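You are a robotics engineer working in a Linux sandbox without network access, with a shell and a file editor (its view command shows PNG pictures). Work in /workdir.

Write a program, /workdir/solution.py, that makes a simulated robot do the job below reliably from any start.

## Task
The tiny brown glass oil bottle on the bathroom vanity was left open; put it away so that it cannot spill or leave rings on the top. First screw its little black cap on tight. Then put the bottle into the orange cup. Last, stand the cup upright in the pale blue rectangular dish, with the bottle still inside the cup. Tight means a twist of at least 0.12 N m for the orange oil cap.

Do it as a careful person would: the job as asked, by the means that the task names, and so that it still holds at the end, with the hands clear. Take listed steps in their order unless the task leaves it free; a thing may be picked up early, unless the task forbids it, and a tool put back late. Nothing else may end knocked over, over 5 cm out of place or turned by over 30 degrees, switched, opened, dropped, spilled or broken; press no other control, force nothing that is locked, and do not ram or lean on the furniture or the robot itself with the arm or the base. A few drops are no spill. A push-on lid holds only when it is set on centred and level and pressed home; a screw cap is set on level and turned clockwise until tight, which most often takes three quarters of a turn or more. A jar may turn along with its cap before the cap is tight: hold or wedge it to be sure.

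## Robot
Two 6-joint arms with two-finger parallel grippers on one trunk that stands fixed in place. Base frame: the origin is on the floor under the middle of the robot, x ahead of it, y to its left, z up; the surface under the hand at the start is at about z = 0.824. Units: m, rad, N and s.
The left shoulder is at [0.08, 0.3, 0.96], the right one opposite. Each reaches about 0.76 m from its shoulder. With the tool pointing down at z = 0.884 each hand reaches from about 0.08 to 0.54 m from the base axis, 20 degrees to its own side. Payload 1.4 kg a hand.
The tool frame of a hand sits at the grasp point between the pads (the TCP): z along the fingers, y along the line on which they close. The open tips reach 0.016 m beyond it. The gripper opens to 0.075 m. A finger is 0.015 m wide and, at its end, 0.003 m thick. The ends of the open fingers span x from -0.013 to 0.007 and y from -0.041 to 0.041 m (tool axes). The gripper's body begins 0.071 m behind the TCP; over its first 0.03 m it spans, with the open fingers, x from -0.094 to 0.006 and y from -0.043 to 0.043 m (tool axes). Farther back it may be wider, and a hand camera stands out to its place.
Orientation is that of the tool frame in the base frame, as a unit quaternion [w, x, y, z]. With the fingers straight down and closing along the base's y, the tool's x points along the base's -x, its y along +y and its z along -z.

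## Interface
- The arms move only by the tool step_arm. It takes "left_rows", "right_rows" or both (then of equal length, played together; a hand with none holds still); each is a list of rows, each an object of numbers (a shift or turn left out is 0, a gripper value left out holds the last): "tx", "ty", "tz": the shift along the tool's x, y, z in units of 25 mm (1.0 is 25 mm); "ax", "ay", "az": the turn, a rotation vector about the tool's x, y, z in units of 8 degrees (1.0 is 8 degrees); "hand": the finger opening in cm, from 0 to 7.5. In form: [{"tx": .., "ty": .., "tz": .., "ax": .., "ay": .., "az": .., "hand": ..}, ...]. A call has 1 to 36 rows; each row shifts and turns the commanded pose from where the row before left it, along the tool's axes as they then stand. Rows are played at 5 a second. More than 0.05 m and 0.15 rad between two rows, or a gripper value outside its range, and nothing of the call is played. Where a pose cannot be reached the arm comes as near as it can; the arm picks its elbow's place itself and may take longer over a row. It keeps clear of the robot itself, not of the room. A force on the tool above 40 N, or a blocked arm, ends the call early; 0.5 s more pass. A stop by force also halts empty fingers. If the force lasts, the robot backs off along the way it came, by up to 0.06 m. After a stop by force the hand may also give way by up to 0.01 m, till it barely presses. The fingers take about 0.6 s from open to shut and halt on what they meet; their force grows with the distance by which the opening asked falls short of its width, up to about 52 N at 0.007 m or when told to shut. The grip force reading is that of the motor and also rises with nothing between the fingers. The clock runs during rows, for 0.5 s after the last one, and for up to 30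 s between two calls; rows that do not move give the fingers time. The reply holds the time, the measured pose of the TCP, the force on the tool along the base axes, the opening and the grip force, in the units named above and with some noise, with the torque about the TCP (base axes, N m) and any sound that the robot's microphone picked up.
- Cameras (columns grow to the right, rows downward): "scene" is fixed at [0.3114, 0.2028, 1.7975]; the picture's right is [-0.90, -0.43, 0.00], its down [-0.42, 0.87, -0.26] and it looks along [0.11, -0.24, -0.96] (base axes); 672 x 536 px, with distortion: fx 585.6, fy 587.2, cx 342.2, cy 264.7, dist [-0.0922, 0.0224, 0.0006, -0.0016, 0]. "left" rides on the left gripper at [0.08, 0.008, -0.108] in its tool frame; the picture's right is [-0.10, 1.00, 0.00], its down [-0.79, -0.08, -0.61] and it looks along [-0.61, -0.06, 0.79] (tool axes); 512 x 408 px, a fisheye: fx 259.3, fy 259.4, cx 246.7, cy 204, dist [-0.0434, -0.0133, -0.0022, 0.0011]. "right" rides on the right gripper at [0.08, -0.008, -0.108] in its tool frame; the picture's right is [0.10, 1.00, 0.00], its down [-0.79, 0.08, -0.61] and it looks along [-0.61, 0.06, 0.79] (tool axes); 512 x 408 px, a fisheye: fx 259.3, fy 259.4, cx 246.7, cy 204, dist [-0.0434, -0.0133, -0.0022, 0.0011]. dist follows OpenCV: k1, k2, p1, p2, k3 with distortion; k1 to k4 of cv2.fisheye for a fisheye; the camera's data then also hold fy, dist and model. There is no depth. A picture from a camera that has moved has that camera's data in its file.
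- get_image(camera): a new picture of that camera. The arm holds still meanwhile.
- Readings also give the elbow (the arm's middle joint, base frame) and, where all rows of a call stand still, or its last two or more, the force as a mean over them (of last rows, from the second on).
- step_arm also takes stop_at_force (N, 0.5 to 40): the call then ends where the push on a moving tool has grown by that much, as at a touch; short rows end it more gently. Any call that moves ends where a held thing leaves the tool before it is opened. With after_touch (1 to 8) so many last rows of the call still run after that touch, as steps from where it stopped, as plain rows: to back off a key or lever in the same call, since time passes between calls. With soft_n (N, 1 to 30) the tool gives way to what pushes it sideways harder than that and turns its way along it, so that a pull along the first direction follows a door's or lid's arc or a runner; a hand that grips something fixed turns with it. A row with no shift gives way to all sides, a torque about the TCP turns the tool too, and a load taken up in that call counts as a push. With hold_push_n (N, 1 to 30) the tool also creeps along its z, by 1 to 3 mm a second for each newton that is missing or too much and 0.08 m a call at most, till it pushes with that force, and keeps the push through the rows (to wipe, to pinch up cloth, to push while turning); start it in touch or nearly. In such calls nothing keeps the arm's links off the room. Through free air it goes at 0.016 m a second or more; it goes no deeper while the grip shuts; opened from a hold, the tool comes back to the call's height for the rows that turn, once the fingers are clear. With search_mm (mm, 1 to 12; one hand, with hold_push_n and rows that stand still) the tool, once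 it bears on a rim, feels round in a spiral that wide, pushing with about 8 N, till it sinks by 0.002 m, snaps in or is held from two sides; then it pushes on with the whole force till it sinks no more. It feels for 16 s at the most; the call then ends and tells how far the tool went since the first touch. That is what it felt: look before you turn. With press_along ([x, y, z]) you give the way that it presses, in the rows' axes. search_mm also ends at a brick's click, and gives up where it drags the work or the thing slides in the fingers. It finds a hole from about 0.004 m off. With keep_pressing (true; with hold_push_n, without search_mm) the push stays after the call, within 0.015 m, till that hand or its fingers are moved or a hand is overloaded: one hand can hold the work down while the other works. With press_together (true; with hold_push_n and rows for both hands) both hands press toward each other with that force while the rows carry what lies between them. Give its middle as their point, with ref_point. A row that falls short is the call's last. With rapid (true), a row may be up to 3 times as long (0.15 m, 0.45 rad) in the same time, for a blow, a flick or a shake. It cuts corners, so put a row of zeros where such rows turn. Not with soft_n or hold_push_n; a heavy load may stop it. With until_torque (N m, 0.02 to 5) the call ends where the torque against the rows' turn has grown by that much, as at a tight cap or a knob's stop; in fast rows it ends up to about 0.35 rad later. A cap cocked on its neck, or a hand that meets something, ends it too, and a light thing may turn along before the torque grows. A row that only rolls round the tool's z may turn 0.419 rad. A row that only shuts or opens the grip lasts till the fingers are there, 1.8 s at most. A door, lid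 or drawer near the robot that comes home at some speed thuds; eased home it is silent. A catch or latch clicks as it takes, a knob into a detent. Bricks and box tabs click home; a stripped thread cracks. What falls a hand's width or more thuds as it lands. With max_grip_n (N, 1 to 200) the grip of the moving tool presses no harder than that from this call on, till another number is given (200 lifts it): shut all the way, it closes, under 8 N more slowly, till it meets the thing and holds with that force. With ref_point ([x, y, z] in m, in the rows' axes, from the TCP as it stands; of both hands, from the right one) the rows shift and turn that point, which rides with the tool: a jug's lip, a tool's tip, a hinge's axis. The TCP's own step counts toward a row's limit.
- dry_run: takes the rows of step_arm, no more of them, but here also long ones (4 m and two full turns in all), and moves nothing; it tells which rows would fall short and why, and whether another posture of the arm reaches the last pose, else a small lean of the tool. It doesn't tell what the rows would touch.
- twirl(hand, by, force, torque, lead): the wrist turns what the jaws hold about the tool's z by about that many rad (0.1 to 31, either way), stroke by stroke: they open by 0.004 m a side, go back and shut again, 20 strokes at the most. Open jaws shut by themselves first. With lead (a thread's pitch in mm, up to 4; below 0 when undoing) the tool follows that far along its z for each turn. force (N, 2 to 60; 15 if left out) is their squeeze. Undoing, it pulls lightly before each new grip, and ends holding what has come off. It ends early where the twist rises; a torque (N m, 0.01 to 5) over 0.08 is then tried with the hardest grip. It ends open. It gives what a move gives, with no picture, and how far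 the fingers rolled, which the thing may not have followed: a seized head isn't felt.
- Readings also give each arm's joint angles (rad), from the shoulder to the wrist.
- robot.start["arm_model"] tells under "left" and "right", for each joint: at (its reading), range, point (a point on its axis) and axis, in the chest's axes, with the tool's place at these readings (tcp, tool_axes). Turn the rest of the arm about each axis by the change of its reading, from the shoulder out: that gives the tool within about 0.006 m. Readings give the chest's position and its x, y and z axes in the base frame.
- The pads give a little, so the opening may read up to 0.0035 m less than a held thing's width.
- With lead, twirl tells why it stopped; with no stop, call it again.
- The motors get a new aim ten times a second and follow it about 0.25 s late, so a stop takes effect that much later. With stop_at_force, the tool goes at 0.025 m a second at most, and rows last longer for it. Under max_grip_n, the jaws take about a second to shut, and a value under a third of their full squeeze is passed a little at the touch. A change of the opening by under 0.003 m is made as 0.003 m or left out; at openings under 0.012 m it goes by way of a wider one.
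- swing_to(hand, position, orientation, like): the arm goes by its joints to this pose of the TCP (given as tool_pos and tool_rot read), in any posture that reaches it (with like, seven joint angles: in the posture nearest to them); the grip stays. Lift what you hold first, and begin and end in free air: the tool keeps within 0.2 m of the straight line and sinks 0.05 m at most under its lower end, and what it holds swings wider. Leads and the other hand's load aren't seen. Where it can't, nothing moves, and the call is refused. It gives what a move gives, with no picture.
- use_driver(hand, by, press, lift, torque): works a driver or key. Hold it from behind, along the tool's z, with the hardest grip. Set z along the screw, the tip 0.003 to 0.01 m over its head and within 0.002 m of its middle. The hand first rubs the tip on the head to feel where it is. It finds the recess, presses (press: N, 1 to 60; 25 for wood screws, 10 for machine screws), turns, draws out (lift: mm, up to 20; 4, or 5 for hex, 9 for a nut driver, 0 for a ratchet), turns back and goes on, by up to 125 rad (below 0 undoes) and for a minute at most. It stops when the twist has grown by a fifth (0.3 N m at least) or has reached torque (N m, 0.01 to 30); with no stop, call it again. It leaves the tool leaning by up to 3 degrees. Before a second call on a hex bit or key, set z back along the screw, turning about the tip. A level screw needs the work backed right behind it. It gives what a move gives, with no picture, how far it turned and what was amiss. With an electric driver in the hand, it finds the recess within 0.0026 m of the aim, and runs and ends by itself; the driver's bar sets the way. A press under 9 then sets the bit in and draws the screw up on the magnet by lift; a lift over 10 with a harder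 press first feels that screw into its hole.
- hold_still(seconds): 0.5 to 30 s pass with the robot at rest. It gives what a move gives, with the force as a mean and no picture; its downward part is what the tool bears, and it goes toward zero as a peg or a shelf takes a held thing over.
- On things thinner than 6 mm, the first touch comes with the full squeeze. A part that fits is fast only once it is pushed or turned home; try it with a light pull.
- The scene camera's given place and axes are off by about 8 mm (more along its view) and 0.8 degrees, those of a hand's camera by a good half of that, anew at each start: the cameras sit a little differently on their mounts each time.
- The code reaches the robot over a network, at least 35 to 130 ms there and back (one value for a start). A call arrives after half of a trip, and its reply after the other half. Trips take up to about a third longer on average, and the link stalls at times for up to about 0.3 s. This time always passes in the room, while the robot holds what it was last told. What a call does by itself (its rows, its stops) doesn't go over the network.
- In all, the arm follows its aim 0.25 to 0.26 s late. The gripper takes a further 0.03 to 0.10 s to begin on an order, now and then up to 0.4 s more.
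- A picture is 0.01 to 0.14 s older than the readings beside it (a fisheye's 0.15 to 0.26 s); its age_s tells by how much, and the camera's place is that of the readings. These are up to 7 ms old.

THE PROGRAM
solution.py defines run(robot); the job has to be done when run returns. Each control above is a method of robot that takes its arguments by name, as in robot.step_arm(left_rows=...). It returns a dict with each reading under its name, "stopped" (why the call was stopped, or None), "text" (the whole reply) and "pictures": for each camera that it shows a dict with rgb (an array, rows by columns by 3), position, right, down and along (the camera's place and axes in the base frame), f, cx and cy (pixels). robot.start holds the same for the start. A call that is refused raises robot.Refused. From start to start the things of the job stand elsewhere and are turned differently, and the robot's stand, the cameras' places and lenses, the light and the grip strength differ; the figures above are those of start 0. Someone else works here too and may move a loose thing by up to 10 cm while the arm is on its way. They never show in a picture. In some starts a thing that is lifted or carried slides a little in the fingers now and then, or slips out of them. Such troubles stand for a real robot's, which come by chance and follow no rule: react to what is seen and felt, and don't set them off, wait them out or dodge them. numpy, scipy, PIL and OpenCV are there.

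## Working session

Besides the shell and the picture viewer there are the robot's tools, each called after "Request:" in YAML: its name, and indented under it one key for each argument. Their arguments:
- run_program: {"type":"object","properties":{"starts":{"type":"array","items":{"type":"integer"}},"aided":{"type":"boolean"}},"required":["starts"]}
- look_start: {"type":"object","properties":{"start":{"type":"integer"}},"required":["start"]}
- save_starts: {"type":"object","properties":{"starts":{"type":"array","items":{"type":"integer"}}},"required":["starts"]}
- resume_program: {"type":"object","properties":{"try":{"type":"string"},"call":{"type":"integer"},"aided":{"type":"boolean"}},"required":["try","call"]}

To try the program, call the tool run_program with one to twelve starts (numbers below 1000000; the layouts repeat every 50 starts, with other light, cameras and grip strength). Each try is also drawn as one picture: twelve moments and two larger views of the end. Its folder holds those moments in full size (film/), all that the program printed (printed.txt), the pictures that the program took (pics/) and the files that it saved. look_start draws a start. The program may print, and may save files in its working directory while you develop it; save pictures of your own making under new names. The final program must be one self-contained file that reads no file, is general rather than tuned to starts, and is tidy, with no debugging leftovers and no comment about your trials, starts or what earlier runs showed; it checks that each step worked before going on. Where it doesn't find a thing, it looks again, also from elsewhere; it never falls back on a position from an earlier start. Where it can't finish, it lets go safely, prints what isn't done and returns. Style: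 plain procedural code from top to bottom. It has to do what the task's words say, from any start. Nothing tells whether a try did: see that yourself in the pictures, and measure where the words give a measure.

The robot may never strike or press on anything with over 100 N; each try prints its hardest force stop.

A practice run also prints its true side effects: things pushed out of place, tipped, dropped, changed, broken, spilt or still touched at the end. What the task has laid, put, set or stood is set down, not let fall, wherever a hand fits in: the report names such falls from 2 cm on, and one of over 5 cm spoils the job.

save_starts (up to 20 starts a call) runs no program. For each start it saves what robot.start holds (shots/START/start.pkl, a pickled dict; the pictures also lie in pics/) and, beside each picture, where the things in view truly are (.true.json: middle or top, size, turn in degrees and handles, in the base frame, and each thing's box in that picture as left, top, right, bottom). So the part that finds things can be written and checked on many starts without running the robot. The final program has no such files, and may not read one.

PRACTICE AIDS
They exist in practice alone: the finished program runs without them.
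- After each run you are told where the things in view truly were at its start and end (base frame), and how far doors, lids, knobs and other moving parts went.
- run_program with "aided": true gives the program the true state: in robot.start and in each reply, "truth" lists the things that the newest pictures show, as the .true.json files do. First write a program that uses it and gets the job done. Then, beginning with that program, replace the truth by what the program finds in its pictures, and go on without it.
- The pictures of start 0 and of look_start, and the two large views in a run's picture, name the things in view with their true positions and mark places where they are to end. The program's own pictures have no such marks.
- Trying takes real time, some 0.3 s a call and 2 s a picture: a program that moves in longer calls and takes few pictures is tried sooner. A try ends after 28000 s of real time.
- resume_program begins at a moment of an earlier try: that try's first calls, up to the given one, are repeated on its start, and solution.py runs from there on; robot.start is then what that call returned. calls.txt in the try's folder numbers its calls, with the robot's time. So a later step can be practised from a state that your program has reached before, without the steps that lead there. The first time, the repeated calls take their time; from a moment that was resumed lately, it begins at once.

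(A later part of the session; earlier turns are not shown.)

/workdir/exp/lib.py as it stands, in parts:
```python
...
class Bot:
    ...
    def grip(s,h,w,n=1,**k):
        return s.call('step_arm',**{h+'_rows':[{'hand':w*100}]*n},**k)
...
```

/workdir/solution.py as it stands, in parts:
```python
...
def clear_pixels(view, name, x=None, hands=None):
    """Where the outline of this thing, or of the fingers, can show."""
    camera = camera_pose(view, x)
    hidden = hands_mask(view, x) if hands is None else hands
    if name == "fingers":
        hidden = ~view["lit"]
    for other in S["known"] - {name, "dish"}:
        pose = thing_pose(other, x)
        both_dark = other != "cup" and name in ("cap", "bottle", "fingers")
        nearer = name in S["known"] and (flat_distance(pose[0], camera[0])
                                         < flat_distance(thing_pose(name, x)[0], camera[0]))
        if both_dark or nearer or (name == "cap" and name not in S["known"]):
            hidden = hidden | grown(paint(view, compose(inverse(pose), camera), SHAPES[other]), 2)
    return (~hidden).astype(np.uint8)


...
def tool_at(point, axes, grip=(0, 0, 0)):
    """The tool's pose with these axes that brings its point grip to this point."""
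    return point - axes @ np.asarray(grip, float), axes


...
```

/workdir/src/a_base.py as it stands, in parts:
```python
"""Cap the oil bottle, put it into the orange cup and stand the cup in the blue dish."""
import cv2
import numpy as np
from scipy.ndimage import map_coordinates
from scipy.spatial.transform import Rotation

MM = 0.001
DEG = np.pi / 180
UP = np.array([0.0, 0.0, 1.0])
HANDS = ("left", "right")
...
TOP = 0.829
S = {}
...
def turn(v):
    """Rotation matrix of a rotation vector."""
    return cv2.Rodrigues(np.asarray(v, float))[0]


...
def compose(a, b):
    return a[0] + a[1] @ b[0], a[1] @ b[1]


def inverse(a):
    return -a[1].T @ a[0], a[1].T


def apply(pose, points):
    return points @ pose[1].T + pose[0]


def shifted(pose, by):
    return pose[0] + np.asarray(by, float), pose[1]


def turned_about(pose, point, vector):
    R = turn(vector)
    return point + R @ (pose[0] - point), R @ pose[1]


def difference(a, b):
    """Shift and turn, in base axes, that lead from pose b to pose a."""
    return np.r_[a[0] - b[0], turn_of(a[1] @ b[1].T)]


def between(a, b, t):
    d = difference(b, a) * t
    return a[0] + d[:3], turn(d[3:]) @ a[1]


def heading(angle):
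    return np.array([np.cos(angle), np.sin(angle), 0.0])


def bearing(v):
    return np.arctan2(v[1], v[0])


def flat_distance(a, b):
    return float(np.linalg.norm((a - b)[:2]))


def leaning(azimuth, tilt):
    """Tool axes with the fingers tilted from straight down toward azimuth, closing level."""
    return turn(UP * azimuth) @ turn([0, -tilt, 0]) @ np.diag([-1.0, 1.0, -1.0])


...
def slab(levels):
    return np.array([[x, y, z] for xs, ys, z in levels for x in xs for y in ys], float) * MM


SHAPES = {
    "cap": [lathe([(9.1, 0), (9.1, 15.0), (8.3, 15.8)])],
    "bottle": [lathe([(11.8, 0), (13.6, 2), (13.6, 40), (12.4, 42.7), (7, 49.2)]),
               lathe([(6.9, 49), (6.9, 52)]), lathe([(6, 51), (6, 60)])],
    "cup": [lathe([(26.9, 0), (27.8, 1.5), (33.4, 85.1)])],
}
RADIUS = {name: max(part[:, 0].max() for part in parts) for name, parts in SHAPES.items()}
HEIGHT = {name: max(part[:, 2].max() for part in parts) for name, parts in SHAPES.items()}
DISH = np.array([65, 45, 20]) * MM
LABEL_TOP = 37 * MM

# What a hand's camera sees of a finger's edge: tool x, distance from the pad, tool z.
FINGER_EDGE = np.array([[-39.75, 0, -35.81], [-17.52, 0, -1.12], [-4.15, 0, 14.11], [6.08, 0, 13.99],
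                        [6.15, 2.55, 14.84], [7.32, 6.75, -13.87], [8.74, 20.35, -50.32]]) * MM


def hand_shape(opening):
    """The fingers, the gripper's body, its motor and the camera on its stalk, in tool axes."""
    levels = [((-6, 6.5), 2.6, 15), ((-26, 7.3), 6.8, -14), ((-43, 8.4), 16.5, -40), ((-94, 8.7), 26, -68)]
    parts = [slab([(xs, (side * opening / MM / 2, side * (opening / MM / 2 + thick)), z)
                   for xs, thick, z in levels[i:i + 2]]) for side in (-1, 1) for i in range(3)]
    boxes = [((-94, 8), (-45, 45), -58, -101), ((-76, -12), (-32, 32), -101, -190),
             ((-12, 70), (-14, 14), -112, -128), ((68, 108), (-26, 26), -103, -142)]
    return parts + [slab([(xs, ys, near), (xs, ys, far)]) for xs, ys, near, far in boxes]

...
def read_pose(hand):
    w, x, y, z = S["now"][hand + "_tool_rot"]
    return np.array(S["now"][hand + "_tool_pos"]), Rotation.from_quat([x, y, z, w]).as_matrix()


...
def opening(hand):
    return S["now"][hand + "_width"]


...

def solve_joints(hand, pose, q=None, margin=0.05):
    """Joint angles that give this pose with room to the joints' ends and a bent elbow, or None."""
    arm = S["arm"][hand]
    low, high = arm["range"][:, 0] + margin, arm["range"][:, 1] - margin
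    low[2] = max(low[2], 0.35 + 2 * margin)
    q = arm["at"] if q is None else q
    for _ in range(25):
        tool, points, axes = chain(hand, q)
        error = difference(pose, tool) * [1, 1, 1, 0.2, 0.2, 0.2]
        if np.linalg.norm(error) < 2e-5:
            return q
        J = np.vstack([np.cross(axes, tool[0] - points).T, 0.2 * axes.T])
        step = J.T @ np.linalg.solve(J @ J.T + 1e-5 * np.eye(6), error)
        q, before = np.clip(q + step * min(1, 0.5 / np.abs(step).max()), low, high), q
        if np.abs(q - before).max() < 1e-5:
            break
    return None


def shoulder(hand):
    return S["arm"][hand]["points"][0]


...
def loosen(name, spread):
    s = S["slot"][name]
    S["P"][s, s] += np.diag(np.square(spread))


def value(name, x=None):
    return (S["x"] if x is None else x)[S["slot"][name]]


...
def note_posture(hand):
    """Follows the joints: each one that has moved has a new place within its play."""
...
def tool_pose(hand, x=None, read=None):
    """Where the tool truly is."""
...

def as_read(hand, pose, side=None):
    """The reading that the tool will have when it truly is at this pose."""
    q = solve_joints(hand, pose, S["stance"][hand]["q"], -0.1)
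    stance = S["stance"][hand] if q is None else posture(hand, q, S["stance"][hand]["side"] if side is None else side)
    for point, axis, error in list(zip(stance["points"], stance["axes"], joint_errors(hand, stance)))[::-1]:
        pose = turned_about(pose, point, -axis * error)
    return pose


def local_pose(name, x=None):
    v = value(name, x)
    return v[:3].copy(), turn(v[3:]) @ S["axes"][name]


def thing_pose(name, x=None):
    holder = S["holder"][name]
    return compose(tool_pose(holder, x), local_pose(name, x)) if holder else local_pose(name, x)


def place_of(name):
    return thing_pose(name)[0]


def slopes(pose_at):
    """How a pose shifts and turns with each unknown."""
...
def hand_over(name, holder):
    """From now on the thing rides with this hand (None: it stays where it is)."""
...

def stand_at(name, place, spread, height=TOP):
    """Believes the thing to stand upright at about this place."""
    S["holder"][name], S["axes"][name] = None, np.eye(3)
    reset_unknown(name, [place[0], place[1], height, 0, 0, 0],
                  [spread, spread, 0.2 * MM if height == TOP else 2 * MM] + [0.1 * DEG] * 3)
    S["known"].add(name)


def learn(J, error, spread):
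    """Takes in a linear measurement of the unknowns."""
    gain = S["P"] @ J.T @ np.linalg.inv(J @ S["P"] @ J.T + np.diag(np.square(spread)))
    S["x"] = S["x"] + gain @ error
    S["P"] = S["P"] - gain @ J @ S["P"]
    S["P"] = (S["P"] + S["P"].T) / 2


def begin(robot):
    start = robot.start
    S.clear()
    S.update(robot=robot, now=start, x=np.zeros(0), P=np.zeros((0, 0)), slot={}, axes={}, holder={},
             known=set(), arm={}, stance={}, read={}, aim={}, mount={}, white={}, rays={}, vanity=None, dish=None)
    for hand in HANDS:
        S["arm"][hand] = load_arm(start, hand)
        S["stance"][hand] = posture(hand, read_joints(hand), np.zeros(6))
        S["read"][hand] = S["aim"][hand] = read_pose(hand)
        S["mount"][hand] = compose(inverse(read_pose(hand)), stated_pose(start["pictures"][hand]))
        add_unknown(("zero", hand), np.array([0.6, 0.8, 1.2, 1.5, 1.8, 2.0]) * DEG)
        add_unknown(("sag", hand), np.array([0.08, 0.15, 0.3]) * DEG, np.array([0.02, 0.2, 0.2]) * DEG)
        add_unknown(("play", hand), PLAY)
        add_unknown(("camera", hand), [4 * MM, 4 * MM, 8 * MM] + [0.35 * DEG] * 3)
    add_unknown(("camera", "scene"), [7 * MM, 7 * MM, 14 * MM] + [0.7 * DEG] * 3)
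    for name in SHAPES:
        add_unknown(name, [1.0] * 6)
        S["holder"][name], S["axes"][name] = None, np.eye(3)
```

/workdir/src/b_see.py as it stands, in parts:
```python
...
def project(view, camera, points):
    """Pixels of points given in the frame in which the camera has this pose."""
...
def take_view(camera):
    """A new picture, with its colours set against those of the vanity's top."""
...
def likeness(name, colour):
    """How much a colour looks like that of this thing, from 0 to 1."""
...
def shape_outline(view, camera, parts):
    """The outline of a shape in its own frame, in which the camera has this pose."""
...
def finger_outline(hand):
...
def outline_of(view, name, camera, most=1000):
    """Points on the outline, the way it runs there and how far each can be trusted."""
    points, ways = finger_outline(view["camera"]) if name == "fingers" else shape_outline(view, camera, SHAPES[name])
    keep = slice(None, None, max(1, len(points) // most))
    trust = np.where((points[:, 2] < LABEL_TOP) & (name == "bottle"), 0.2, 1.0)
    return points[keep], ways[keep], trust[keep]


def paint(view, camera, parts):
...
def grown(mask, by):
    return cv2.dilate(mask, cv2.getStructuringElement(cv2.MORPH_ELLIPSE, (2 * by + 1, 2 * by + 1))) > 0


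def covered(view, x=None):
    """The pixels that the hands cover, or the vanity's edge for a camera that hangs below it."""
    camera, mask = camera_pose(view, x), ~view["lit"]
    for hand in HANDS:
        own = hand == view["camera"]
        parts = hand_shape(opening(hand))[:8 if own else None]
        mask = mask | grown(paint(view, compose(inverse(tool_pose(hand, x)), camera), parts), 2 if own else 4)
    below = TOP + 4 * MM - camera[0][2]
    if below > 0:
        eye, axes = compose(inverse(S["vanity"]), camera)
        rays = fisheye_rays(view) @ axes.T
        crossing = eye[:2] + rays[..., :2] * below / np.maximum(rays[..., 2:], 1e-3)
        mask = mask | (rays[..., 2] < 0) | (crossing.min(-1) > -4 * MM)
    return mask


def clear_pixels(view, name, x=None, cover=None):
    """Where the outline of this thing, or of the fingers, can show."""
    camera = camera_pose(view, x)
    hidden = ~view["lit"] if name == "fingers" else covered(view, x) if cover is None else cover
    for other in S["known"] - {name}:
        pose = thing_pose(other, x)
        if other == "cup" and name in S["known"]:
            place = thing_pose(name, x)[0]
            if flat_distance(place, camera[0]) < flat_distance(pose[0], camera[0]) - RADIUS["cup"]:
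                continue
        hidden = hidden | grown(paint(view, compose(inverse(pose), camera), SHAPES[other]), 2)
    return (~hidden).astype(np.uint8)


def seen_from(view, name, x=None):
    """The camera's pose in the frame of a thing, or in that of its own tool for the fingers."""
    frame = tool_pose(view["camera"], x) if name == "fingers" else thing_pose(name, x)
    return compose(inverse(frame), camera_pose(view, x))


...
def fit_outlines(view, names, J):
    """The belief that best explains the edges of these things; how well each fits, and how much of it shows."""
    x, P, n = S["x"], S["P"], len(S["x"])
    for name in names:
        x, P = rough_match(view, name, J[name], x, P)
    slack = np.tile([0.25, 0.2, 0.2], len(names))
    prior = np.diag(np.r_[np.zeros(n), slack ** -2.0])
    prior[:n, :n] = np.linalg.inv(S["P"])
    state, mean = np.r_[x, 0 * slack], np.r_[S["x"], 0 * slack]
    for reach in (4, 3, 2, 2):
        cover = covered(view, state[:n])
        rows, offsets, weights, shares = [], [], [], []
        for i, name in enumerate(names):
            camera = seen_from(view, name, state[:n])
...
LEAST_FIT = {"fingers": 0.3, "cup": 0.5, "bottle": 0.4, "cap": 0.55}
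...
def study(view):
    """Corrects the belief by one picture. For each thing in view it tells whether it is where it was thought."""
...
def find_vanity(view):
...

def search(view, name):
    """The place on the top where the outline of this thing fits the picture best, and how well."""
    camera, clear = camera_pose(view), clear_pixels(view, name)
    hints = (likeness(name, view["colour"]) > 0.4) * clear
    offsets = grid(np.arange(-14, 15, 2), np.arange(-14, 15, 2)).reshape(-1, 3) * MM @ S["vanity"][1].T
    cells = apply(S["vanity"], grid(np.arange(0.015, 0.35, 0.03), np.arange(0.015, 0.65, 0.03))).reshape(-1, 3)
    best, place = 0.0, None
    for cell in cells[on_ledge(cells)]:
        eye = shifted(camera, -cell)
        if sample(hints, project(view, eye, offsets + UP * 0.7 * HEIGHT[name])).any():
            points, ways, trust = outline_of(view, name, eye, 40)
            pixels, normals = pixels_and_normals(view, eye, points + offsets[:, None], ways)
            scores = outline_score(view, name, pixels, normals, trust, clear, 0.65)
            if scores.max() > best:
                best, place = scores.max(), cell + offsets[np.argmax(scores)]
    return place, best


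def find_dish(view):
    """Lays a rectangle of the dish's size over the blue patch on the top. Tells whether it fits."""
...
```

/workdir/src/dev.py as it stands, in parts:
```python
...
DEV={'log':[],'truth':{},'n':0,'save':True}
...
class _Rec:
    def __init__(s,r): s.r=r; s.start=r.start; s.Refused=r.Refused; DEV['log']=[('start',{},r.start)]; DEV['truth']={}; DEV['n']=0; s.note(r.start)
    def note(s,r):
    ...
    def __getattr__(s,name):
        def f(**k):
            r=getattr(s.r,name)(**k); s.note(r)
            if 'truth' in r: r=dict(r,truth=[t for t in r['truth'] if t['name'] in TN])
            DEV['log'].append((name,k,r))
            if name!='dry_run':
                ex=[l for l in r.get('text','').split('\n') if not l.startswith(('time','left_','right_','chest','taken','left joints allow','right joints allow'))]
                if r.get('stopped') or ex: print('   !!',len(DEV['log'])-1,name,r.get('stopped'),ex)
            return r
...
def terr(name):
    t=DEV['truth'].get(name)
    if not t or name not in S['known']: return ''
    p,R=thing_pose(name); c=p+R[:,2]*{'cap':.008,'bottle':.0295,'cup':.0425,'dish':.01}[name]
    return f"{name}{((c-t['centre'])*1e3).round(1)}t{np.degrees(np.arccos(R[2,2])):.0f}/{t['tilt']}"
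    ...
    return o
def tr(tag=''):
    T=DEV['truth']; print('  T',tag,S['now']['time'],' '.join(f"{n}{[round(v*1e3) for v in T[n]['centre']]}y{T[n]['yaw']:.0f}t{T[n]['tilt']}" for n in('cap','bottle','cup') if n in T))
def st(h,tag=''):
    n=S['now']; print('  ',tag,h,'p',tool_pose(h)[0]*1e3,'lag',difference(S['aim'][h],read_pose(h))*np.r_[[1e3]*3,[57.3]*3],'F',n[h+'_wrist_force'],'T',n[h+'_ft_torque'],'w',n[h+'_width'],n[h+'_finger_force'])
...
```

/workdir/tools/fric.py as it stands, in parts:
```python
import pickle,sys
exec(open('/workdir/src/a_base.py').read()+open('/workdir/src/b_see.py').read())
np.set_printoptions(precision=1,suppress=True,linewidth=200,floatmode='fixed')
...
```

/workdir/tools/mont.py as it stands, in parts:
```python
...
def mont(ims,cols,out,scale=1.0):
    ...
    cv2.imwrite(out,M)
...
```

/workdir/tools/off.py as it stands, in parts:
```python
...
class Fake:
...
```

```bash
cd /workdir; cat > /tmp/t.py <<'E'
exec(open('/workdir/tools/off.py').read())
ims=[]
for k in (1,9,14,17,20,21,16,13,0,28,23,29):
    r=Fake(k); begin(r); v=take_view('scene'); find_vanity(v)
    p,sc=search(v,'cup'); stand_at('cup',p,.01); f=study(v)
    cam=seen_from(v,'cup'); px=project(v,cam,outline_of(v,'cup',cam)[0]); c=px.mean(0)
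    im=cv2.getRectSubPix(np.clip(v['colour'],0,255).astype(np.uint8)[...,::-1].copy(),(70,70),tuple(c.round()))
    im=cv2.resize(im,None,fx=4,fy=4,interpolation=cv2.INTER_CUBIC)
    for u in ((px-c.round()+35)*4).astype(int): cv2.circle(im,tuple(map(int,u)),1,(0,255,0),-1)
    lk=cv2.getRectSubPix((likeness('cup',v['colour'])*255).astype(np.uint8),(70,70),tuple(c.round()))
    lk=cv2.cvtColor(cv2.resize(lk,None,fx=4,fy=4),cv2.COLOR_GRAY2BGR)
    cv2.putText(im,f'{k} {f}',(3,14),0,.5,(255,0,0),1); ims.append(np.hstack([im,lk])); print(k,(place_of('cup')-r.truth['cup']['centre'])[:2]*1e3, v['colour'][int(c[1]),int(c[0])])
mont(ims,3,'/tmp/m.png',1)
E
python3 /tmp/t.py
```

```text
1 [6.2 6.2] [164.1  98.1  55.5]
9 [-5.3 14.6] [139.9  74.7  34.5]
14 [ 4.9 -9.7] [163.3 102.9  57.4]
17 [ 7.7 -7. ] [137.9  83.3  52.3]
20 [-7.1 -4.6] [191.9 176.2 172.2]
21 [ -6.1 -22.5] [202.6 194.1 198.7]
16 [ -1.9 -12.2] [170.3 136.2 114.6]
13 [-2.2 -8.2] [153.4  92.1  56. ]
0 [21.1  3.9] [173.  115.3  75. ]
28 [ 8.8 -4.9] [151.5  86.   41.1]
23 [-4.2  4.4] [150.3  86.   40.2]
29 [-14.8   0.8] [158.9 103.6  69.6]
```

View /tmp/m.png

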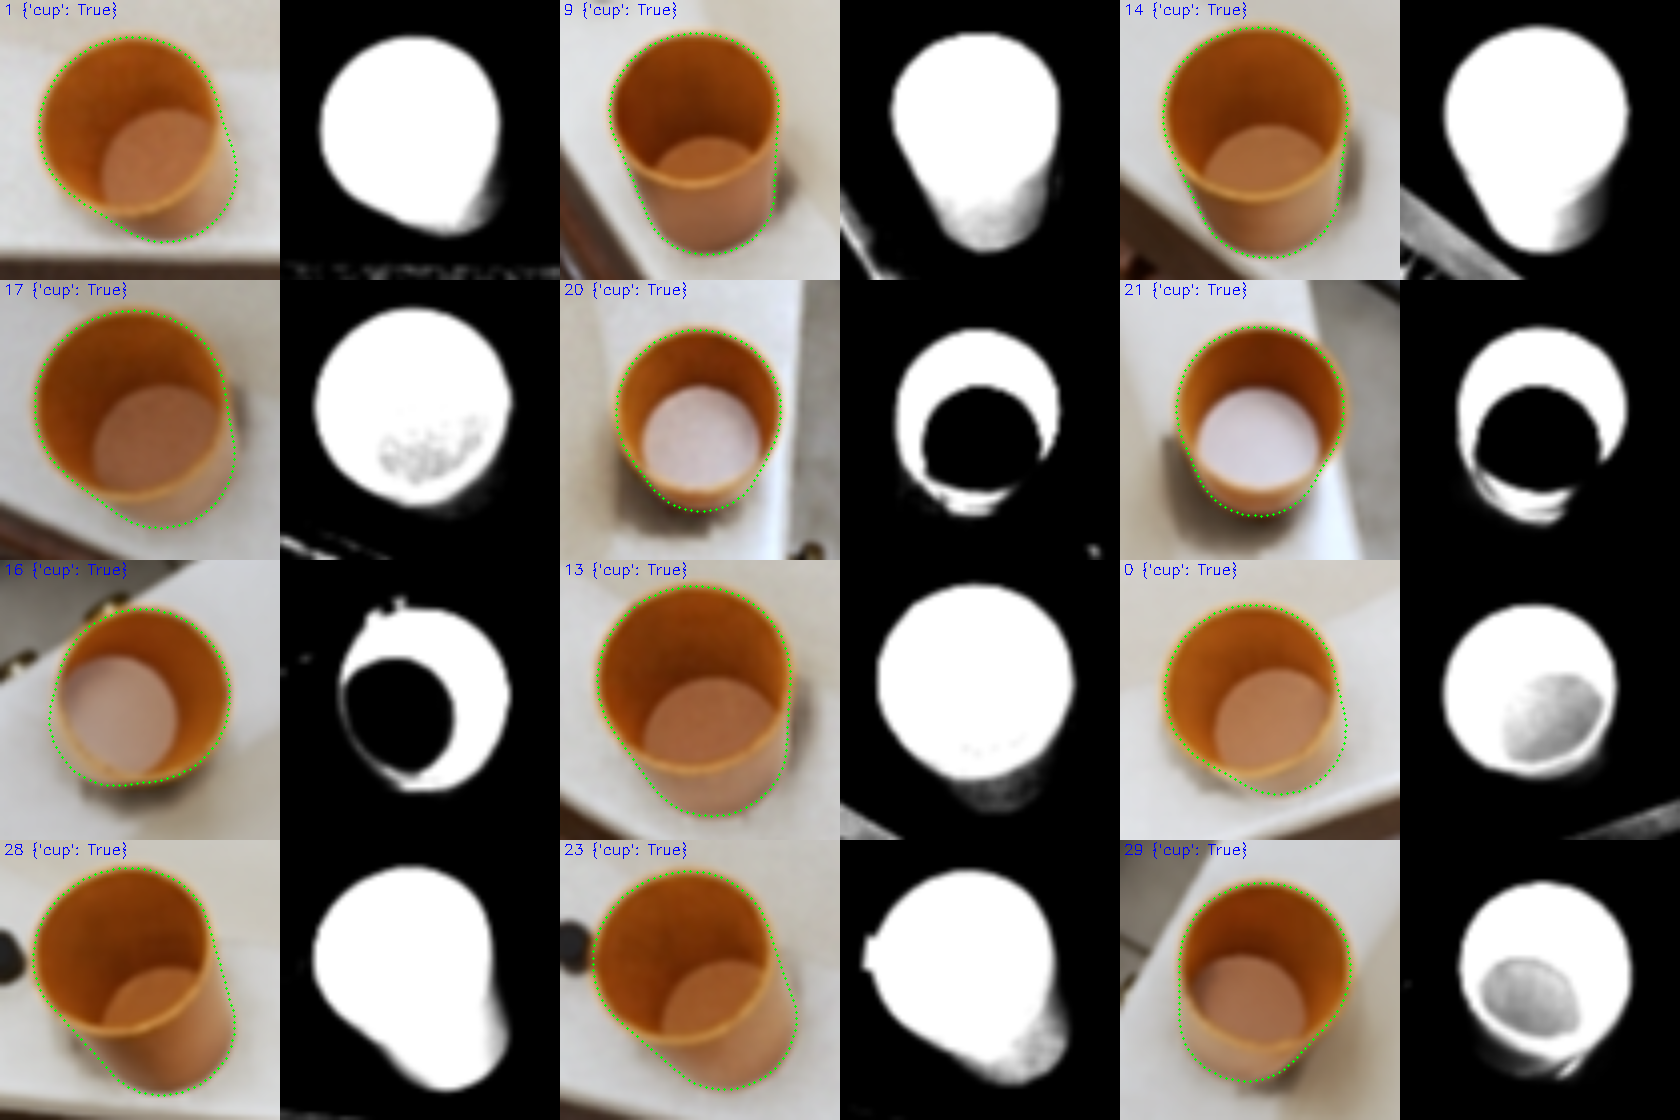

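```bash
cd /workdir; python3 - <<'E'
p='src/a_base.py'; s=open(p).read()
s=s.replace('''from scipy.spatial.transform import Rotation
''','''from scipy.spatial import cKDTree
from scipy.spatial.transform import Rotation
''')
s=s.replace('''RADIUS = {name: max(part[:, 0].max() for part in parts) for name, parts in SHAPES.items()}
HEIGHT = {name: max(part[:, 2].max() for part in parts) for name, parts in SHAPES.items()}
DISH = np.array([65, 45, 20]) * MM
LABEL_TOP = 37 * MM
''','''DISH = np.array([65, 45, 20]) * MM
LABEL_TOP = 37 * MM
NECK_TOP = 60 * MM
CAP_SEAT = 51 * MM
CUP_FLOOR = 6 * MM
DISH_FLOOR = 4 * MM


def radius(name):
    return max(part[:, 0].max() for part in S["shape"][name])


def height(name):
    return max(part[:, 2].max() for part in S["shape"][name])

''')
s=s.replace("def stand_at(name, place, spread, height=TOP):","def stand_at(name, place, spread, floor=TOP):").replace("place[1], height, 0, 0, 0]","place[1], floor, 0, 0, 0]").replace("if height == TOP","if floor == TOP")
s=s.replace("rays={}, vanity=None, dish=None)","rays={}, vanity=None, dish=None,\n             shape=dict(SHAPES))")
s=s.replace('''def shoulder(hand):''','''def reachable(hand, pose):
    """Whether the arm takes this true pose with some room left in every joint."""
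    q = solve_joints(hand, pose)
    if q is None:
        return False
    q, limits = q - value(("zero", hand)), S["arm"][hand]["range"]
    return bool(np.all(q > limits[:, 0] + 0.08) and np.all(q < limits[:, 1] - 0.08) and q[2] > 0.45)


def shoulder(hand):''')
s=s.replace('''def solve_joints(hand, pose, q=None, margin=0.05):
    """Joint angles that give this pose with room to the joints' ends and a bent elbow, or None."""
    arm = S["arm"][hand]
    low, high = arm["range"][:, 0] + margin, arm["range"][:, 1] - margin
    low[2] = max(low[2], 0.35 + 2 * margin)
''','''def solve_joints(hand, pose, q=None):
    """Joint angles that give this pose with the elbow up, or None."""
    arm = S["arm"][hand]
    low, high = arm["range"][:, 0] - 0.1, arm["range"][:, 1] + 0.1
    low[2] = 0.25
''')
s=s.replace('solve_joints(hand, pose, S["stance"][hand]["q"], -0.1)','solve_joints(hand, pose, S["stance"][hand]["q"])')
s=s.replace('''def as_read(hand, pose, side=None):''','''def as_read(hand, pose):''').replace('''S["stance"][hand]["side"] if side is None else side)''','''S["stance"][hand]["side"])''')
s=s.replace('''def flat_distance(a, b):''','''def tool_at(point, axes, depth):
    """The tool's pose with these axes that has this point between its pads, depth beyond the TCP."""
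    return point - axes[:, 2] * depth, axes


def flat_distance(a, b):''')
open(p,'w').write(s)

p='src/b_see.py'; s=open(p).read()
s=s.replace('SHAPES[name]','S["shape"][name]').replace('SHAPES[other]','S["shape"][other]').replace('RADIUS["cup"]','radius("cup")').replace('HEIGHT[name]','height(name)')
s=s.replace('''    points, ways = finger_outline(view["camera"]) if name == "fingers" else shape_outline(view, camera, S["shape"][name])
''','''    if name == "fingers":
        points, ways = finger_outline(view["camera"])
    else:
        points, ways = shape_outline(view, camera, S["shape"][name])
''')
s=s.replace('''slack = np.tile([0.25, 0.2, 0.2], len(names))''','''slack = np.tile([0.25, 0.2, 0.2] if view["camera"] in HANDS else [0.6, 1.0, 1.0], len(names))''')
s=s.replace('''    hints = (likeness(name, view["colour"]) > 0.4) * clear
''','''    hints = grown((likeness(name, view["colour"]) > 0.4) * clear, 12 if name == "cup" else 3)
''')
s=s.replace('''def search(view, name):
    """The place on the top where the outline of this thing fits the picture best, and how well."""''','''def search(view, name, near=None):
    """The place on the top where the outline of this thing fits the picture best, and how well."""''')
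s=s.replace('''np.arange(0.015, 0.35, 0.03), np.arange(0.015, 0.65, 0.03))).reshape(-1, 3)
''','''np.arange(0.015, 0.25, 0.03), np.arange(0.015, 0.65, 0.03))).reshape(-1, 3)
    if near is not None:
        cells = cells[np.linalg.norm(cells - near, axis=1) < 0.14]
''')
s=s.replace('''    below = TOP + 4 * MM - camera[0][2]
''','''        if view["camera"] == "scene":
            joints = S["stance"][hand]["points"]
            block = slab([((-45, 45), (-45, 45), z) for z in (-45, 45)])
            mask = mask | (paint(view, camera, [np.vstack([a + block, b + block]) for a, b in zip(joints, joints[1:])]) > 0)
    below = TOP + 4 * MM - camera[0][2]
''')
open(p,'w').write(s)
E
cat > src/c_move.py <<'E'
# ---------------------------------------------------------------- moving

class Trouble(Exception):
    """A step did not go as planned."""


def take_reply(reply):
    S["now"] = reply
    for hand in HANDS:
        S["read"][hand] = read_pose(hand)
        note_posture(hand)
    return reply


def play(hand, rows, **options):
    """Plays these rows. Tells why they ended early, if they did."""
    for i in range(0, len(rows), 36):
        reply = take_reply(S["robot"].step_arm(**{hand + "_rows": rows[i:i + 36]}, **options))
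        if reply["stopped"] or "out of reach" in reply["text"]:
            S["aim"][hand] = read_pose(hand)
            return reply["stopped"] or "out of reach"
    return None


def command(hand, aims, step=0.025, swing=0.12, **options):
    """Leads the commanded pose through these aims, by so much a row at the most."""
    rows, start = [], S["aim"][hand]
    for aim in aims:
        d = difference(aim, start)
        n = int(max(np.linalg.norm(d[:3]) / step, np.linalg.norm(d[3:]) / swing)) + 1
        for i in range(n):
            R = between(start, aim, i / n)[1]
            numbers = np.r_[d[:3] @ R / 0.025, d[3:] @ R / (8 * DEG)] / n
            rows.append(dict(zip(("tx", "ty", "tz", "ax", "ay", "az"), map(float, numbers))))
        start = aim
    S["aim"][hand] = start
    return play(hand, rows, **options)


def go(hand, *poses, **options):
    """Moves the tool through these true poses."""
    stop = command(hand, [as_read(hand, pose) for pose in poses], **options)
    if stop:
        raise Trouble(f"the {hand} hand was stopped on its way ({stop})")


def nudge(hand, shift, twist=(0, 0, 0)):
    aim = S["aim"][hand]
    stop = command(hand, [(aim[0] + shift, turn(twist) @ aim[1])], step=0.003)
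    if stop:
        raise Trouble(f"the {hand} hand was stopped ({stop})")


def settle(hand, pose, within=1.5 * MM, tries=5):
    """Nudges the command against the joints' friction until the tool truly is at this pose."""
    for _ in range(tries):
        error = difference(pose, tool_pose(hand))
        if np.linalg.norm(error[:3]) < within and np.linalg.norm(error[3:]) < 1 * DEG:
            break
        nudge(hand, 0.7 * error[:3], 0.6 * error[3:])


def set_fingers(hand, width, force=None):
    options = {} if force is None else {"max_grip_n": force}
    play(hand, [{"hand": float(np.clip(width, 0, 0.075) * 100)}, {}, {}], **options)


# ---------------------------------------------------------------- keeping clear

@functools.lru_cache
def hand_points(width_mm):
    """Points that fill the hand's shape at this opening, in tool axes."""
    points = []
    for part in hand_shape(width_mm * MM):
        block = part.reshape(2, 2, 2, 3)
        for axis in range(3):
            low, high = block.take([0], axis), block.take([1], axis)
            steps = np.linspace(0, 1, int(np.linalg.norm(high - low, axis=-1).max() / 0.012) + 2)
            block = np.concatenate([low + (high - low) * t for t in steps], axis)
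        points.append(block.reshape(-1, 3))
    return np.vstack(points)


def hand_at(pose, width):
    return apply(pose, hand_points(round(width / MM)))


def least_gap(beyond):
    """The least distance to a convex body, given how far each point lies beyond each of its faces."""
    return (np.linalg.norm(np.maximum(beyond, 0), axis=1) + np.minimum(beyond.max(1), 0)).min()


def gap_to_things(points, ignore=()):
    gaps = [least_gap(np.abs(apply(inverse(S["dish"]), points)) - DISH)] if S["dish"] and "dish" not in ignore else []
    for name in S["known"] - set(ignore):
        if not S["holder"][name] or name == "bottle":
            v = points - place_of(name)
            gaps.append(least_gap(np.c_[np.hypot(v[:, 0], v[:, 1]) - radius(name), v[:, 2] - height(name)]))
    return min(gaps + [1.0])


def clearance(hand, pose, width, ignore=(), partner=None):
    """How near the hand, at this pose and opening, comes to the vanity, the things and the other hand."""
    points, other = hand_at(pose, width), HANDS[hand == "left"]
    gap = gap_to_things(points, ignore)
    if S["vanity"]:
        behind_tips = points[hand_points(round(width / MM))[:, 2] < -0.02]
        gap = min(gap, least_gap(apply(inverse(S["vanity"]), behind_tips) * [-1, -1, 1]))
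    partner = partner or (tool_pose(other), opening(other))
    if np.linalg.norm(partner[0][0] - pose[0]) < 0.4:
        gap = min(gap, cKDTree(hand_at(*partner)).query(points, distance_upper_bound=0.05)[0].min())
    return min(gap, 0.05)


def passable(hand, path, ignore):
    """Whether the hand can follow this path and keep its distance from everything."""
    width = opening(hand)
    needed = min([0.015] + [clearance(hand, pose, width, ignore) - 2 * MM for pose in (path[0], path[-1])])
    for a, b in zip(path, path[1:]):
        d = difference(b, a)
        n = int(max(np.linalg.norm(d[:3]) / 0.015, np.linalg.norm(d[3:]) / 0.12)) + 1
        for i in range(1, n):
            pose = between(a, b, i / n)
            if clearance(hand, pose, width, ignore) < needed or i % 2 == 0 and not reachable(hand, pose):
                return False
    return all(reachable(hand, pose) for pose in path[1:-1])


def parked(hand):
    side = 1 if hand == "left" else -1
    return np.array([0.29 + 0.04 * side, 0.29 * side, TOP + 0.16]), leaning(-side * 10 * DEG, 20 * DEG)


def travel(hand, goal, ignore=(), least=0.0, **options):
    """Moves the hand to goal by a free way, with its TCP at least so high over the top in between."""
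    start = tool_pose(hand)
    for via in ([], [parked(hand)]):
        for level in [least] + [level for level in (0.07, 0.1, 0.13, 0.16, 0.2) if level > least]:
            raised = [shifted(pose, UP * max(TOP + level - pose[0][2], 0)) for pose in (start, goal)]
            path = [start] + raised[:raised[0][0][2] > start[0][2]] + via
            path += raised[1:][:raised[1][0][2] > goal[0][2]] + [goal]
            if passable(hand, path, ignore):
                return go(hand, *path[1:], **options)
    raise Trouble(f"the {hand} hand has no free way")


E
cat > src/d_look.py <<'E'
# ---------------------------------------------------------------- looking

def look(camera):
    """Corrects the belief by a new picture and seeks what is missing.

    Gives the things that it shows in their places, and those that it shows to have been moved.
    """
    view = take_view(camera)
    if camera == "scene" and not S["vanity"]:
        find_vanity(view)
    found, moved = study(view), set()
    for name in ("cup", "bottle", "cap"):
        if name in S["loose"] and not found.get(name) and (name in found or name not in S["known"]):
            old = place_of(name) if name in S["known"] else None
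            S["known"].discard(name)
            place, score = search(view, name, old) if name != "cap" or "bottle" in S["known"] else (None, 0)
            if score > 0.6 and (old is None or flat_distance(place, old) > 4 * MM):
                stand_at(name, place, 0.03)
                found[name] = refine(view, name)
                moved.add(name)
            elif old is not None:
                S["known"].add(name)
    if camera == "scene":
        old = S["dish"]
        if find_dish(view) > 0.55 and (not old or flat_distance(old[0], S["dish"][0]) > 0.012):
            moved.add("dish")
    return {name for name in found if found[name]}, moved


def refine(view, name):
    """Fits one newly found thing to the picture."""
    x, P, fits = fit_outlines(view, [name], {name: slopes(lambda x: seen_from(view, name, x))})
    if fits[name][0] < LEAST_FIT[name]:
        S["known"].discard(name)
        return False
    S["x"], S["P"] = x, (P + P.T) / 2
    return True


def view_from(hand, target, swing, tilt, distance):
    """Looks at a point with a hand's camera, from so far round from the line to the shoulder."""
    axes = leaning(bearing(target - shoulder(hand)) + swing * DEG, tilt * DEG)
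    sight = axes @ turn([0, -0.4, 0]) @ UP
    for extra in (0, 0.03, 0.06, 0.1):
        pose = target - sight * (distance + extra) - axes @ S["mount"][hand][0], axes
        if reachable(hand, pose) and clearance(hand, pose, opening(hand)) > 0.035 and pose[0][2] > TOP + 0.08:
            travel(hand, pose)
            return look(hand)[0]
    return set()


def park(hand):
    if np.linalg.norm(tool_pose(hand)[0] - parked(hand)[0]) > 0.02:
        travel(hand, parked(hand))


def locate(*names):
    """Makes sure that these things are found, looking from above and then along the top with the hands."""
    free = [hand for hand in HANDS if hand not in S["holder"].values()]
    for hand in free:
        park(hand)
    look("scene")
    for hand, along, swing, tilt in [("left", 0.45, 0, 25), ("left", 0.2, 0, 25), ("right", 0.12, 0, 20),
                                     ("left", 0.45, -25, 45), ("left", 0.25, 25, 45), ("right", 0.25, -20, 45)]:
        if hand in free and not S["known"].issuperset(names):
            view_from(hand, apply(S["vanity"], np.array([0.06, along, 0.02])), swing, tilt, 0.28)
            park(hand)
    for name in names:
        if name not in S["known"]:
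            raise Trouble(f"the {name} is not to be seen standing on the top")


def survey():
    """Finds the things and looks at them from several sides, which also shows how far the arms are off."""
    for hand in HANDS:
        go(hand, shifted(tool_pose(hand), UP * 0.09), parked(hand))
    locate("cup", "bottle")
    for hand, views in (("left", [("cup", 0, 25, 0.25), ("bottle", -8, 20, 0.24), ("cup", -15, 50, 0.24)]),
                        ("right", [("bottle", 0, 15, 0.22), ("bottle", -20, 40, 0.24), ("bottle", 8, 45, 0.2)])):
        for name, swing, tilt, distance in views:
            if name in S["known"]:
                view_from(hand, place_of(name) + UP * 0.03, swing, tilt, distance)
        park(hand)
    view = take_view("scene")
    find_vanity(view)
    find_dish(view)


E
cat > src/e_job.py <<'E'
# ---------------------------------------------------------------- taking and setting down
# A grip: its height on the thing, its depth beyond the TCP, the opening before it and the width it should meet.

GRIPS = {
    "cap": {"thing": "cap", "height": 12 * MM, "depth": 8 * MM, "open": 0.034, "width": 0.0182, "force": 30},
    "body": {"thing": "bottle", "height": 23 * MM, "depth": 5 * MM, "open": 0.054, "width": 0.027, "force": 35},
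    "top": {"thing": "bottle", "height": 62 * MM, "depth": 8 * MM, "open": 0.034, "width": 0.0182, "force": 35},
    "cup": {"thing": "cup", "height": 70 * MM, "depth": 2 * MM, "open": 0.075, "width": 0.065, "force": 12},
}


def grip_pose(grip, place, azimuth, tilt):
    return tool_at(place + UP * grip["height"], leaning(azimuth, tilt), grip["depth"])


def way_in(grip, azimuth):
    """Where the hand looks from before it closes in, and where it stops on the way, from the grip's pose."""
    if grip["thing"] == "cup":
        return [UP * 0.03 - heading(azimuth) * 0.06, UP * 0.008 - heading(azimuth) * 0.035]
    return [UP * 0.07, UP * 0.03] if grip is GRIPS["body"] else [UP * 0.05, UP * 0.018]


def room_for(hand, grip, place, azimuth, tilt, offsets=(), ignore=(), partner=None):
    """The clearance of a grip on a thing at this place, also at these offsets from it; negative if out of reach."""
    poses = [shifted(grip_pose(grip, place, azimuth, tilt), offset) for offset in [0 * UP, *offsets]]
    gap = min(clearance(hand, pose, grip["open"], (grip["thing"], *ignore), partner) for pose in poses)
    return gap if gap < 0 or all(reachable(hand, pose) for pose in poses[:2]) else -1.0


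def best_azimuth(hand, grip, place, tilt, offsets=None, ignore=(), prefer=None):
    """The best side from which to grip a thing at this place with this tilt, as merit and azimuth."""
    radial = bearing(place - shoulder(hand))
    prefer, best = radial if prefer is None else prefer, (-1.0, radial)
    for azimuth in sorted(radial + np.arange(-60, 61, 10) * DEG, key=lambda azimuth: abs(azimuth - prefer)):
        cost = 0.008 * abs(azimuth - prefer)
        if 0.025 - cost > best[0]:
            way = way_in(grip, azimuth) if offsets is None else offsets
            gap = room_for(hand, grip, place, azimuth, tilt, way, ignore)
            if gap > 0.008:
                best = max(best, (min(gap, 0.025) - cost, azimuth))
    return best


def plan_carry(hands, grip, goal, lift, tilts, ignore=()):
    """The hand, tilt and azimuths that suit both taking a thing and bringing it down at goal, or None."""
    plans = []
    for hand in hands:
        for tilt in np.array(tilts) * DEG:
            first, start = best_azimuth(hand, grip, place_of(grip["thing"]), tilt)
            if first > -1:
                second, end = best_azimuth(hand, grip, goal, tilt, [UP * lift], ignore)
                if second > -1:
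                    plans.append((min(first, second) - 0.01 * tilt, hand, tilt, start, end))
    return max(plans)[1:] if plans else None


def take_up(hand, grip):
    """The thing now rides with the hand, whose fingers have drawn it to their middle."""
    name = grip["thing"]
    S["loose"].discard(name)
    hand_over(name, hand)
    loosen(name, [0.7 * MM, 4 * MM, 0.7 * MM, 2 * DEG, 1 * DEG, 2 * DEG])
    foot, axes = local_pose(name)
    J = slopes(lambda x: local_pose(name, x))
    lean = np.cross(axes[:, 2], [0, 1, 0]) @ J[3:]
    learn(np.array([J[1] + grip["height"] * lean, lean]),
          -np.array([foot[1] + grip["height"] * axes[1, 2], axes[1, 2]]), [0.3 * MM, 0.4 * DEG])


def holds(hand, grip):
    return abs(opening(hand) - grip["width"]) < (0.008 if grip["thing"] == "cup" else 0.003)


def grasp(hand, grip, azimuth, tilt):
    """Closes in on a thing under the eye of the hand's camera and grips it."""
    name = grip["thing"]
    far, near = way_in(grip, azimuth)
    set_fingers(hand, grip["open"])
    travel(hand, shifted(grip_pose(grip, place_of(name), azimuth, tilt), far))
    seen, moved = look(hand)
    if moved or look("scene")[1] - {"dish"}:
        raise Trouble("something has been moved")
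    if name not in seen:
        S["known"].discard(name)
        raise Trouble(f"the {name} is not where it was")
    for offset, step in ((near, 0.01), (0 * UP, 0.005)):
        pose = shifted(grip_pose(grip, place_of(name), azimuth, tilt), offset)
        go(hand, pose, step=step)
        settle(hand, pose)
        if look(hand)[1]:
            raise Trouble("something has been moved")
    settle(hand, grip_pose(grip, place_of(name), azimuth, tilt))
    set_fingers(hand, 0, grip["force"])
    take_up(hand, grip)
    if not holds(hand, grip):
        raise Trouble(f"the fingers did not close on the {name}")


def bringing(name, place, azimuth, axis=UP):
    """The pose of the hand that holds a thing which puts it on this place, along this axis."""
    foot, axes = thing_pose(name)
    pose = turned_about(tool_pose(S["holder"][name]), foot, np.cross(axes[:, 2], axis))
    swing = (azimuth - bearing(pose[1][:, 2] - pose[1][:, 0]) + np.pi) % (2 * np.pi) - np.pi
    return shifted(turned_about(pose, foot, axis * swing), place - foot)


def lower(name, place, azimuth):
    """Lowers a held thing onto this place until it stands."""
    hand = S["holder"][name]
    go(hand, bringing(name, place + UP * 0.008, azimuth), step=0.008)
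    levels = [place_of(name)[2]]
    while len(levels) < 14 and levels[-1] > place[2] - 0.004:
        if len(levels) > 2 and levels[-3] - levels[-1] < 1.2 * MM and levels[-1] < place[2] + 0.008:
            break
        aside = (place - place_of(name)) * [1, 1, 0] * (levels[-1] > place[2] + 0.003)
        nudge(hand, 0.4 * aside - UP * 2.2 * MM)
        levels.append(place_of(name)[2])


def release(hand, grip, floor=TOP):
    """Opens the fingers on a thing that stands, and draws the hand back."""
    name, pose = grip["thing"], tool_pose(hand)
    place = place_of(name)
    set_fingers(hand, grip["open"])
    stand_at(name, place, 3 * MM, floor)
    S["loose"].add(name)
    far, near = way_in(grip, bearing(pose[1][:, 2] - pose[1][:, 0]))
    go(hand, shifted(pose, near), shifted(pose, far), step=0.008)


E
cat > exp/x4.py <<'E'
def rel():
    r=compose(inverse(thing_pose('bottle')),thing_pose('cap')); T=DEV['truth']
    print('   rel',r[0]*1e3,'tilt',r[1][:2,2]/DEG,'bottle tilt',thing_pose('bottle')[1][:2,2]/DEG,'TRUE',(np.array(T['cap']['centre'])-T['bottle']['centre'])*1e3+[0,0,21.5])
def run(robot):
    begin(robot); S['loose']={'cup','bottle','cap'}
    survey(); locate('cap'); print(S['vanity'][0], apply(inverse(S['vanity']),place_of('bottle')))
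    G=GRIPS['body']
    for az in (15,10,5,0,-5,-10,-15):
        gap=room_for('right',G,place_of('bottle'),az*DEG,75*DEG,way_in(G,az*DEG)); print(az,gap)
        if gap>.012: break
    grasp('right',G,az*DEG,75*DEG); look('right'); st('right'); tr()
    C=GRIPS['cap']; h='left'
    for tilt in np.arange(25,60,5)*DEG:
        m,a=best_azimuth(h,C,place_of('cap'),tilt); print(tilt/DEG,m,a/DEG)
        if m>.005: break
    grasp(h,C,a,tilt); st(h); tr()
    go(h,shifted(tool_pose(h),UP*.025),step=.008); look(h)
    a=(az-40)*DEG
    neck=lambda up,off=0*UP:bringing('cap',apply(thing_pose('bottle'),UP*(NECK_TOP+up))+off,a,thing_pose('bottle')[1][:,2])
    travel(h,neck(.03),least=.13); look(h); look('right'); rel()
    go(h,neck(.008),step=.005); settle(h,neck(.008)); look(h); look('right'); rel()
    off=np.array([.002,.001,0])*(DEV.get('off',1))
    settle(h,neck(.004,off),.0008); rel(); st(h)
    down=list(map(float,-UP@read_pose(h)[1]))
    print(play(h,[{}]*5,hold_push_n=6,search_mm=5,press_along=down)); rel(); st(h); st('right'); tr()
    S['aim'][h]=read_pose(h)
    look(h); look('right'); rel()
    a0=a
    for k in range(12):
        p0=tool_pose(h); c=thing_pose('cap') if k==0 else thing_pose('bottle'); off=S['aim'][h][0]-read_pose(h)[0]
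        for d in (15,30,45,60):
            stop=command(h,[shifted(as_read(h,turned_about(p0,c[0],-c[1][:,2]*d*DEG)),-UP*.002)],swing=.05,until_torque=.15); 
            if d in(30,60) or stop: st(h,f'a{d}'); tr()
            if stop: break
        st('right')
        set_fingers(h,.03); tr()
        if k==0: hand_over('cap','right')
        g=lambda a:tool_at(apply(thing_pose('bottle'),UP*.064),leaning(a,tilt),.008)
        if stop and DEV.get('stops'): break
        if stop: DEV['stops']=1
        go(h,g(a0-30*DEG),g(a0)); settle(h,g(a0)); set_fingers(h,0,40); st(h,'gripped'); tr()
    go(h,shifted(tool_pose(h),UP*.05),step=.008); look(h); look('right'); rel()
    release('right',G); look('right'); tr()
E
sed -i 's/^import cv2/import functools\n\nimport cv2/' src/a_base.py
cat > mk.sh <<'E'
#!/bin/sh
cd /workdir; cat src/a_base.py src/b_see.py src/c_move.py src/d_look.py src/e_job.py "$@" src/dev.py > solution.py
E
python3 - <<'E'
p='/workdir/src/dev.py'; s=open(p).read()
s=s.replace("""'cup':.0425,'dish':.01}[name]""","""'cup':.0425}[name]""")
s=s.replace("DEV['truth']={}; DEV['n']=0;","DEV['truth']={}; DEV['n']=0; DEV['stops']=0;")
s=s.replace("def tr(tag=''):","""_search=search
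def search(view,name,near=None):
    o=_search(view,name,near); print('   search',view['camera'],name,None if o[0] is None else o[0]*1e3,round(o[1],2)); return o
def tr(tag=''):""")
s=s.replace("r.get('stopped'),ex)","ex)")
open(p,'w').write(s)
E
./mk.sh exp/x4.py; python3 -c "import ast;ast.parse(open('solution.py').read())"
```

```text
(no output)
```

Request:
run_program:
  starts: [12]
  aided: true

```text
start 12: the program crashed; ended at 5 s after 3 calls; force stops 0; side effects: none; picture: runs/008_start12/film.png
truly, at the start (base frame, m): orange oil bottle middle [0.388, -0.002, 0.858], turned 43.0 degrees; orange cup middle [0.503, 0.081, 0.872], turned -47.0 degrees; soap dish middle [0.45, -0.136, 0.839], turned 46.0 degrees; curling iron middle [0.508, -0.355, 0.843], turned -45.0 degrees; hair dryer cord middle [0.432, -0.401, 0.927]; coil hair tie middle [0.401, -0.394, 0.974], turned 35.0 degrees; curling iron clamp middle [0.542, -0.389, 0.861], turned to -0.0 degrees (shut 0.0, open 20.0); curling iron cord middle [0.525, -0.306, 0.719]; water spray trigger middle [0.607, -0.275, 0.96], turned to -0.0 degrees (shut 0.0, open 22.0); fuchsia lipstick middle [0.378, -0.449, 0.995], turned -45.0 degrees; glass ring dish middle [0.453, -0.445, 0.985], turned -45.0 degrees; water spray bottle middle [0.636, -0.291, 0.917], turned -120.0 degrees; fuchsia lipstick cap middle [0.378, -0.449, 1.02], turned -45.0 degrees; orange oil cap middle [0.643, 0.205, 0.837], turned -45.0 degrees; coil hair tie middle [0.393, -0.495, 0.974], turned -5.0 degrees; toilet flush lever middle [0.439, -0.482, 0.728], turned to -0.0 degrees (shut 0.0, open 32.0)
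truly, at the end (base frame, m): orange oil bottle middle [0.388, -0.002, 0.858], turned 43.0 degrees; orange cup middle [0.503, 0.081, 0.872], turned -47.0 degrees; soap dish middle [0.45, -0.136, 0.839], turned 46.0 degrees; coil hair tie middle [0.401, -0.394, 0.974], turned 35.0 degrees; fuchsia lipstick middle [0.378, -0.449, 0.995], turned -45.0 degrees; fuchsia lipstick cap middle [0.378, -0.449, 1.02], turned -45.0 degrees; hair dryer cord middle [0.432, -0.401, 0.927]; curling iron switch middle [0.465, -0.312, 0.866], slid to 0.0 (shut 0.0, open 0.012); coil hair tie middle [0.393, -0.495, 0.974], turned -5.0 degrees; glass ring dish middle [0.453, -0.445, 0.985], turned -45.0 degrees; curling iron middle [0.508, -0.355, 0.843], turned -45.0 degrees; black claw clip middle [0.444, -0.535, 0.989], turned -30.0 degrees; black claw clip jaw middle [0.433, -0.554, 0.985], turned to -0.0 degrees (shut 0.0, open 45.0); coil hair tie middle [0.503, -0.503, 0.974], turned -45.0 degrees; curling iron clamp middle [0.542, -0.389, 0.861], turned to -0.0 degrees (shut 0.0, open 20.0); orange oil cap middle [0.643, 0.205, 0.837], turned -45.0 degrees
truly, parts that move: curling iron clamp turns from 0 (shut) to 20 (open) degrees: -0 at the start, -0 to -0 on the way, -0 at the end; water spray trigger turns from 0 (shut) to 22 (open) degrees: -0 at the start, -0 to -0 on the way, -0 at the end; toilet flush lever turns from 0 (shut) to 32 (open) degrees: -0 at the start, -0 to -0 on the way, -0 at the end; curling iron switch slides from 0 (shut) to 12 (open) mm: 0 at the start, 0 to 0 on the way, 0 at the end; black claw clip jaw turns from 0 (shut) to 45 (open) degrees: -0 at the start, -0 to -0 on the way, -0 at the end
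 pic1 scene  |    0.0s
   search scene cup [510.61  62.93 829.  ] 0.81
   search scene bottle [393.23 -17.68 829.  ] 0.95
   search scene cap [649.2  195.87 829.  ] 1.0
Traceback (most recent call last):
  File "solution.py", line 1230, in run
    try: _run(_Rec(robot))
         ~~~~^^^^^^^^^^^^^
  File "solution.py", line 1139, in run
    survey(); locate('cap'); print(S['vanity'][0], apply(inverse(S['vanity']),place_of('bottle')))
    ~~~~~~^^
  File "solution.py", line 997, in survey
    view_from(hand, place_of(name) + UP * 0.03, swing, tilt, distance)
    ~~~~~~~~~^^^^^^^^^^^^^^^^^^^^^^^^^^^^^^^^^^^^^^^^^^^^^^^^^^^^^^^^^
  File "solution.py", line 962, in view_from
    travel(hand, pose)
    ~~~~~~^^^^^^^^^^^^
  File "solution.py", line 909, in travel
    path = [start] + raised[:raised[0][0][2] > start[0][2]] + via
                     ~~~~~~^^^^^^^^^^^^^^^^^^^^^^^^^^^^^^^^
TypeError: slice indices must be integers or None or have an __index__ method
```

```bash
cd /workdir; python3 - <<'E'
p='src/c_move.py'; s=open(p).read()
a=s.index("            raised = [shifted(pose"); b=s.index("            if passable(hand, path, ignore):")
s=s[:a]+'''            over_start, over_goal = ([shifted(pose, UP * (TOP + level - pose[0][2]))] if pose[0][2] < TOP + level else []
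                                     for pose in (start, goal))
            path = [start, *over_start, *via, *over_goal, goal]
'''+s[b:]
open(p,'w').write(s)
E
./mk.sh exp/x4.py; wc -l src/*
```

```text
  358 src/a_base.py
  411 src/b_see.py
  146 src/c_move.py
   88 src/d_look.py
   55 src/dev.py
  130 src/e_job.py
 1188 total
```

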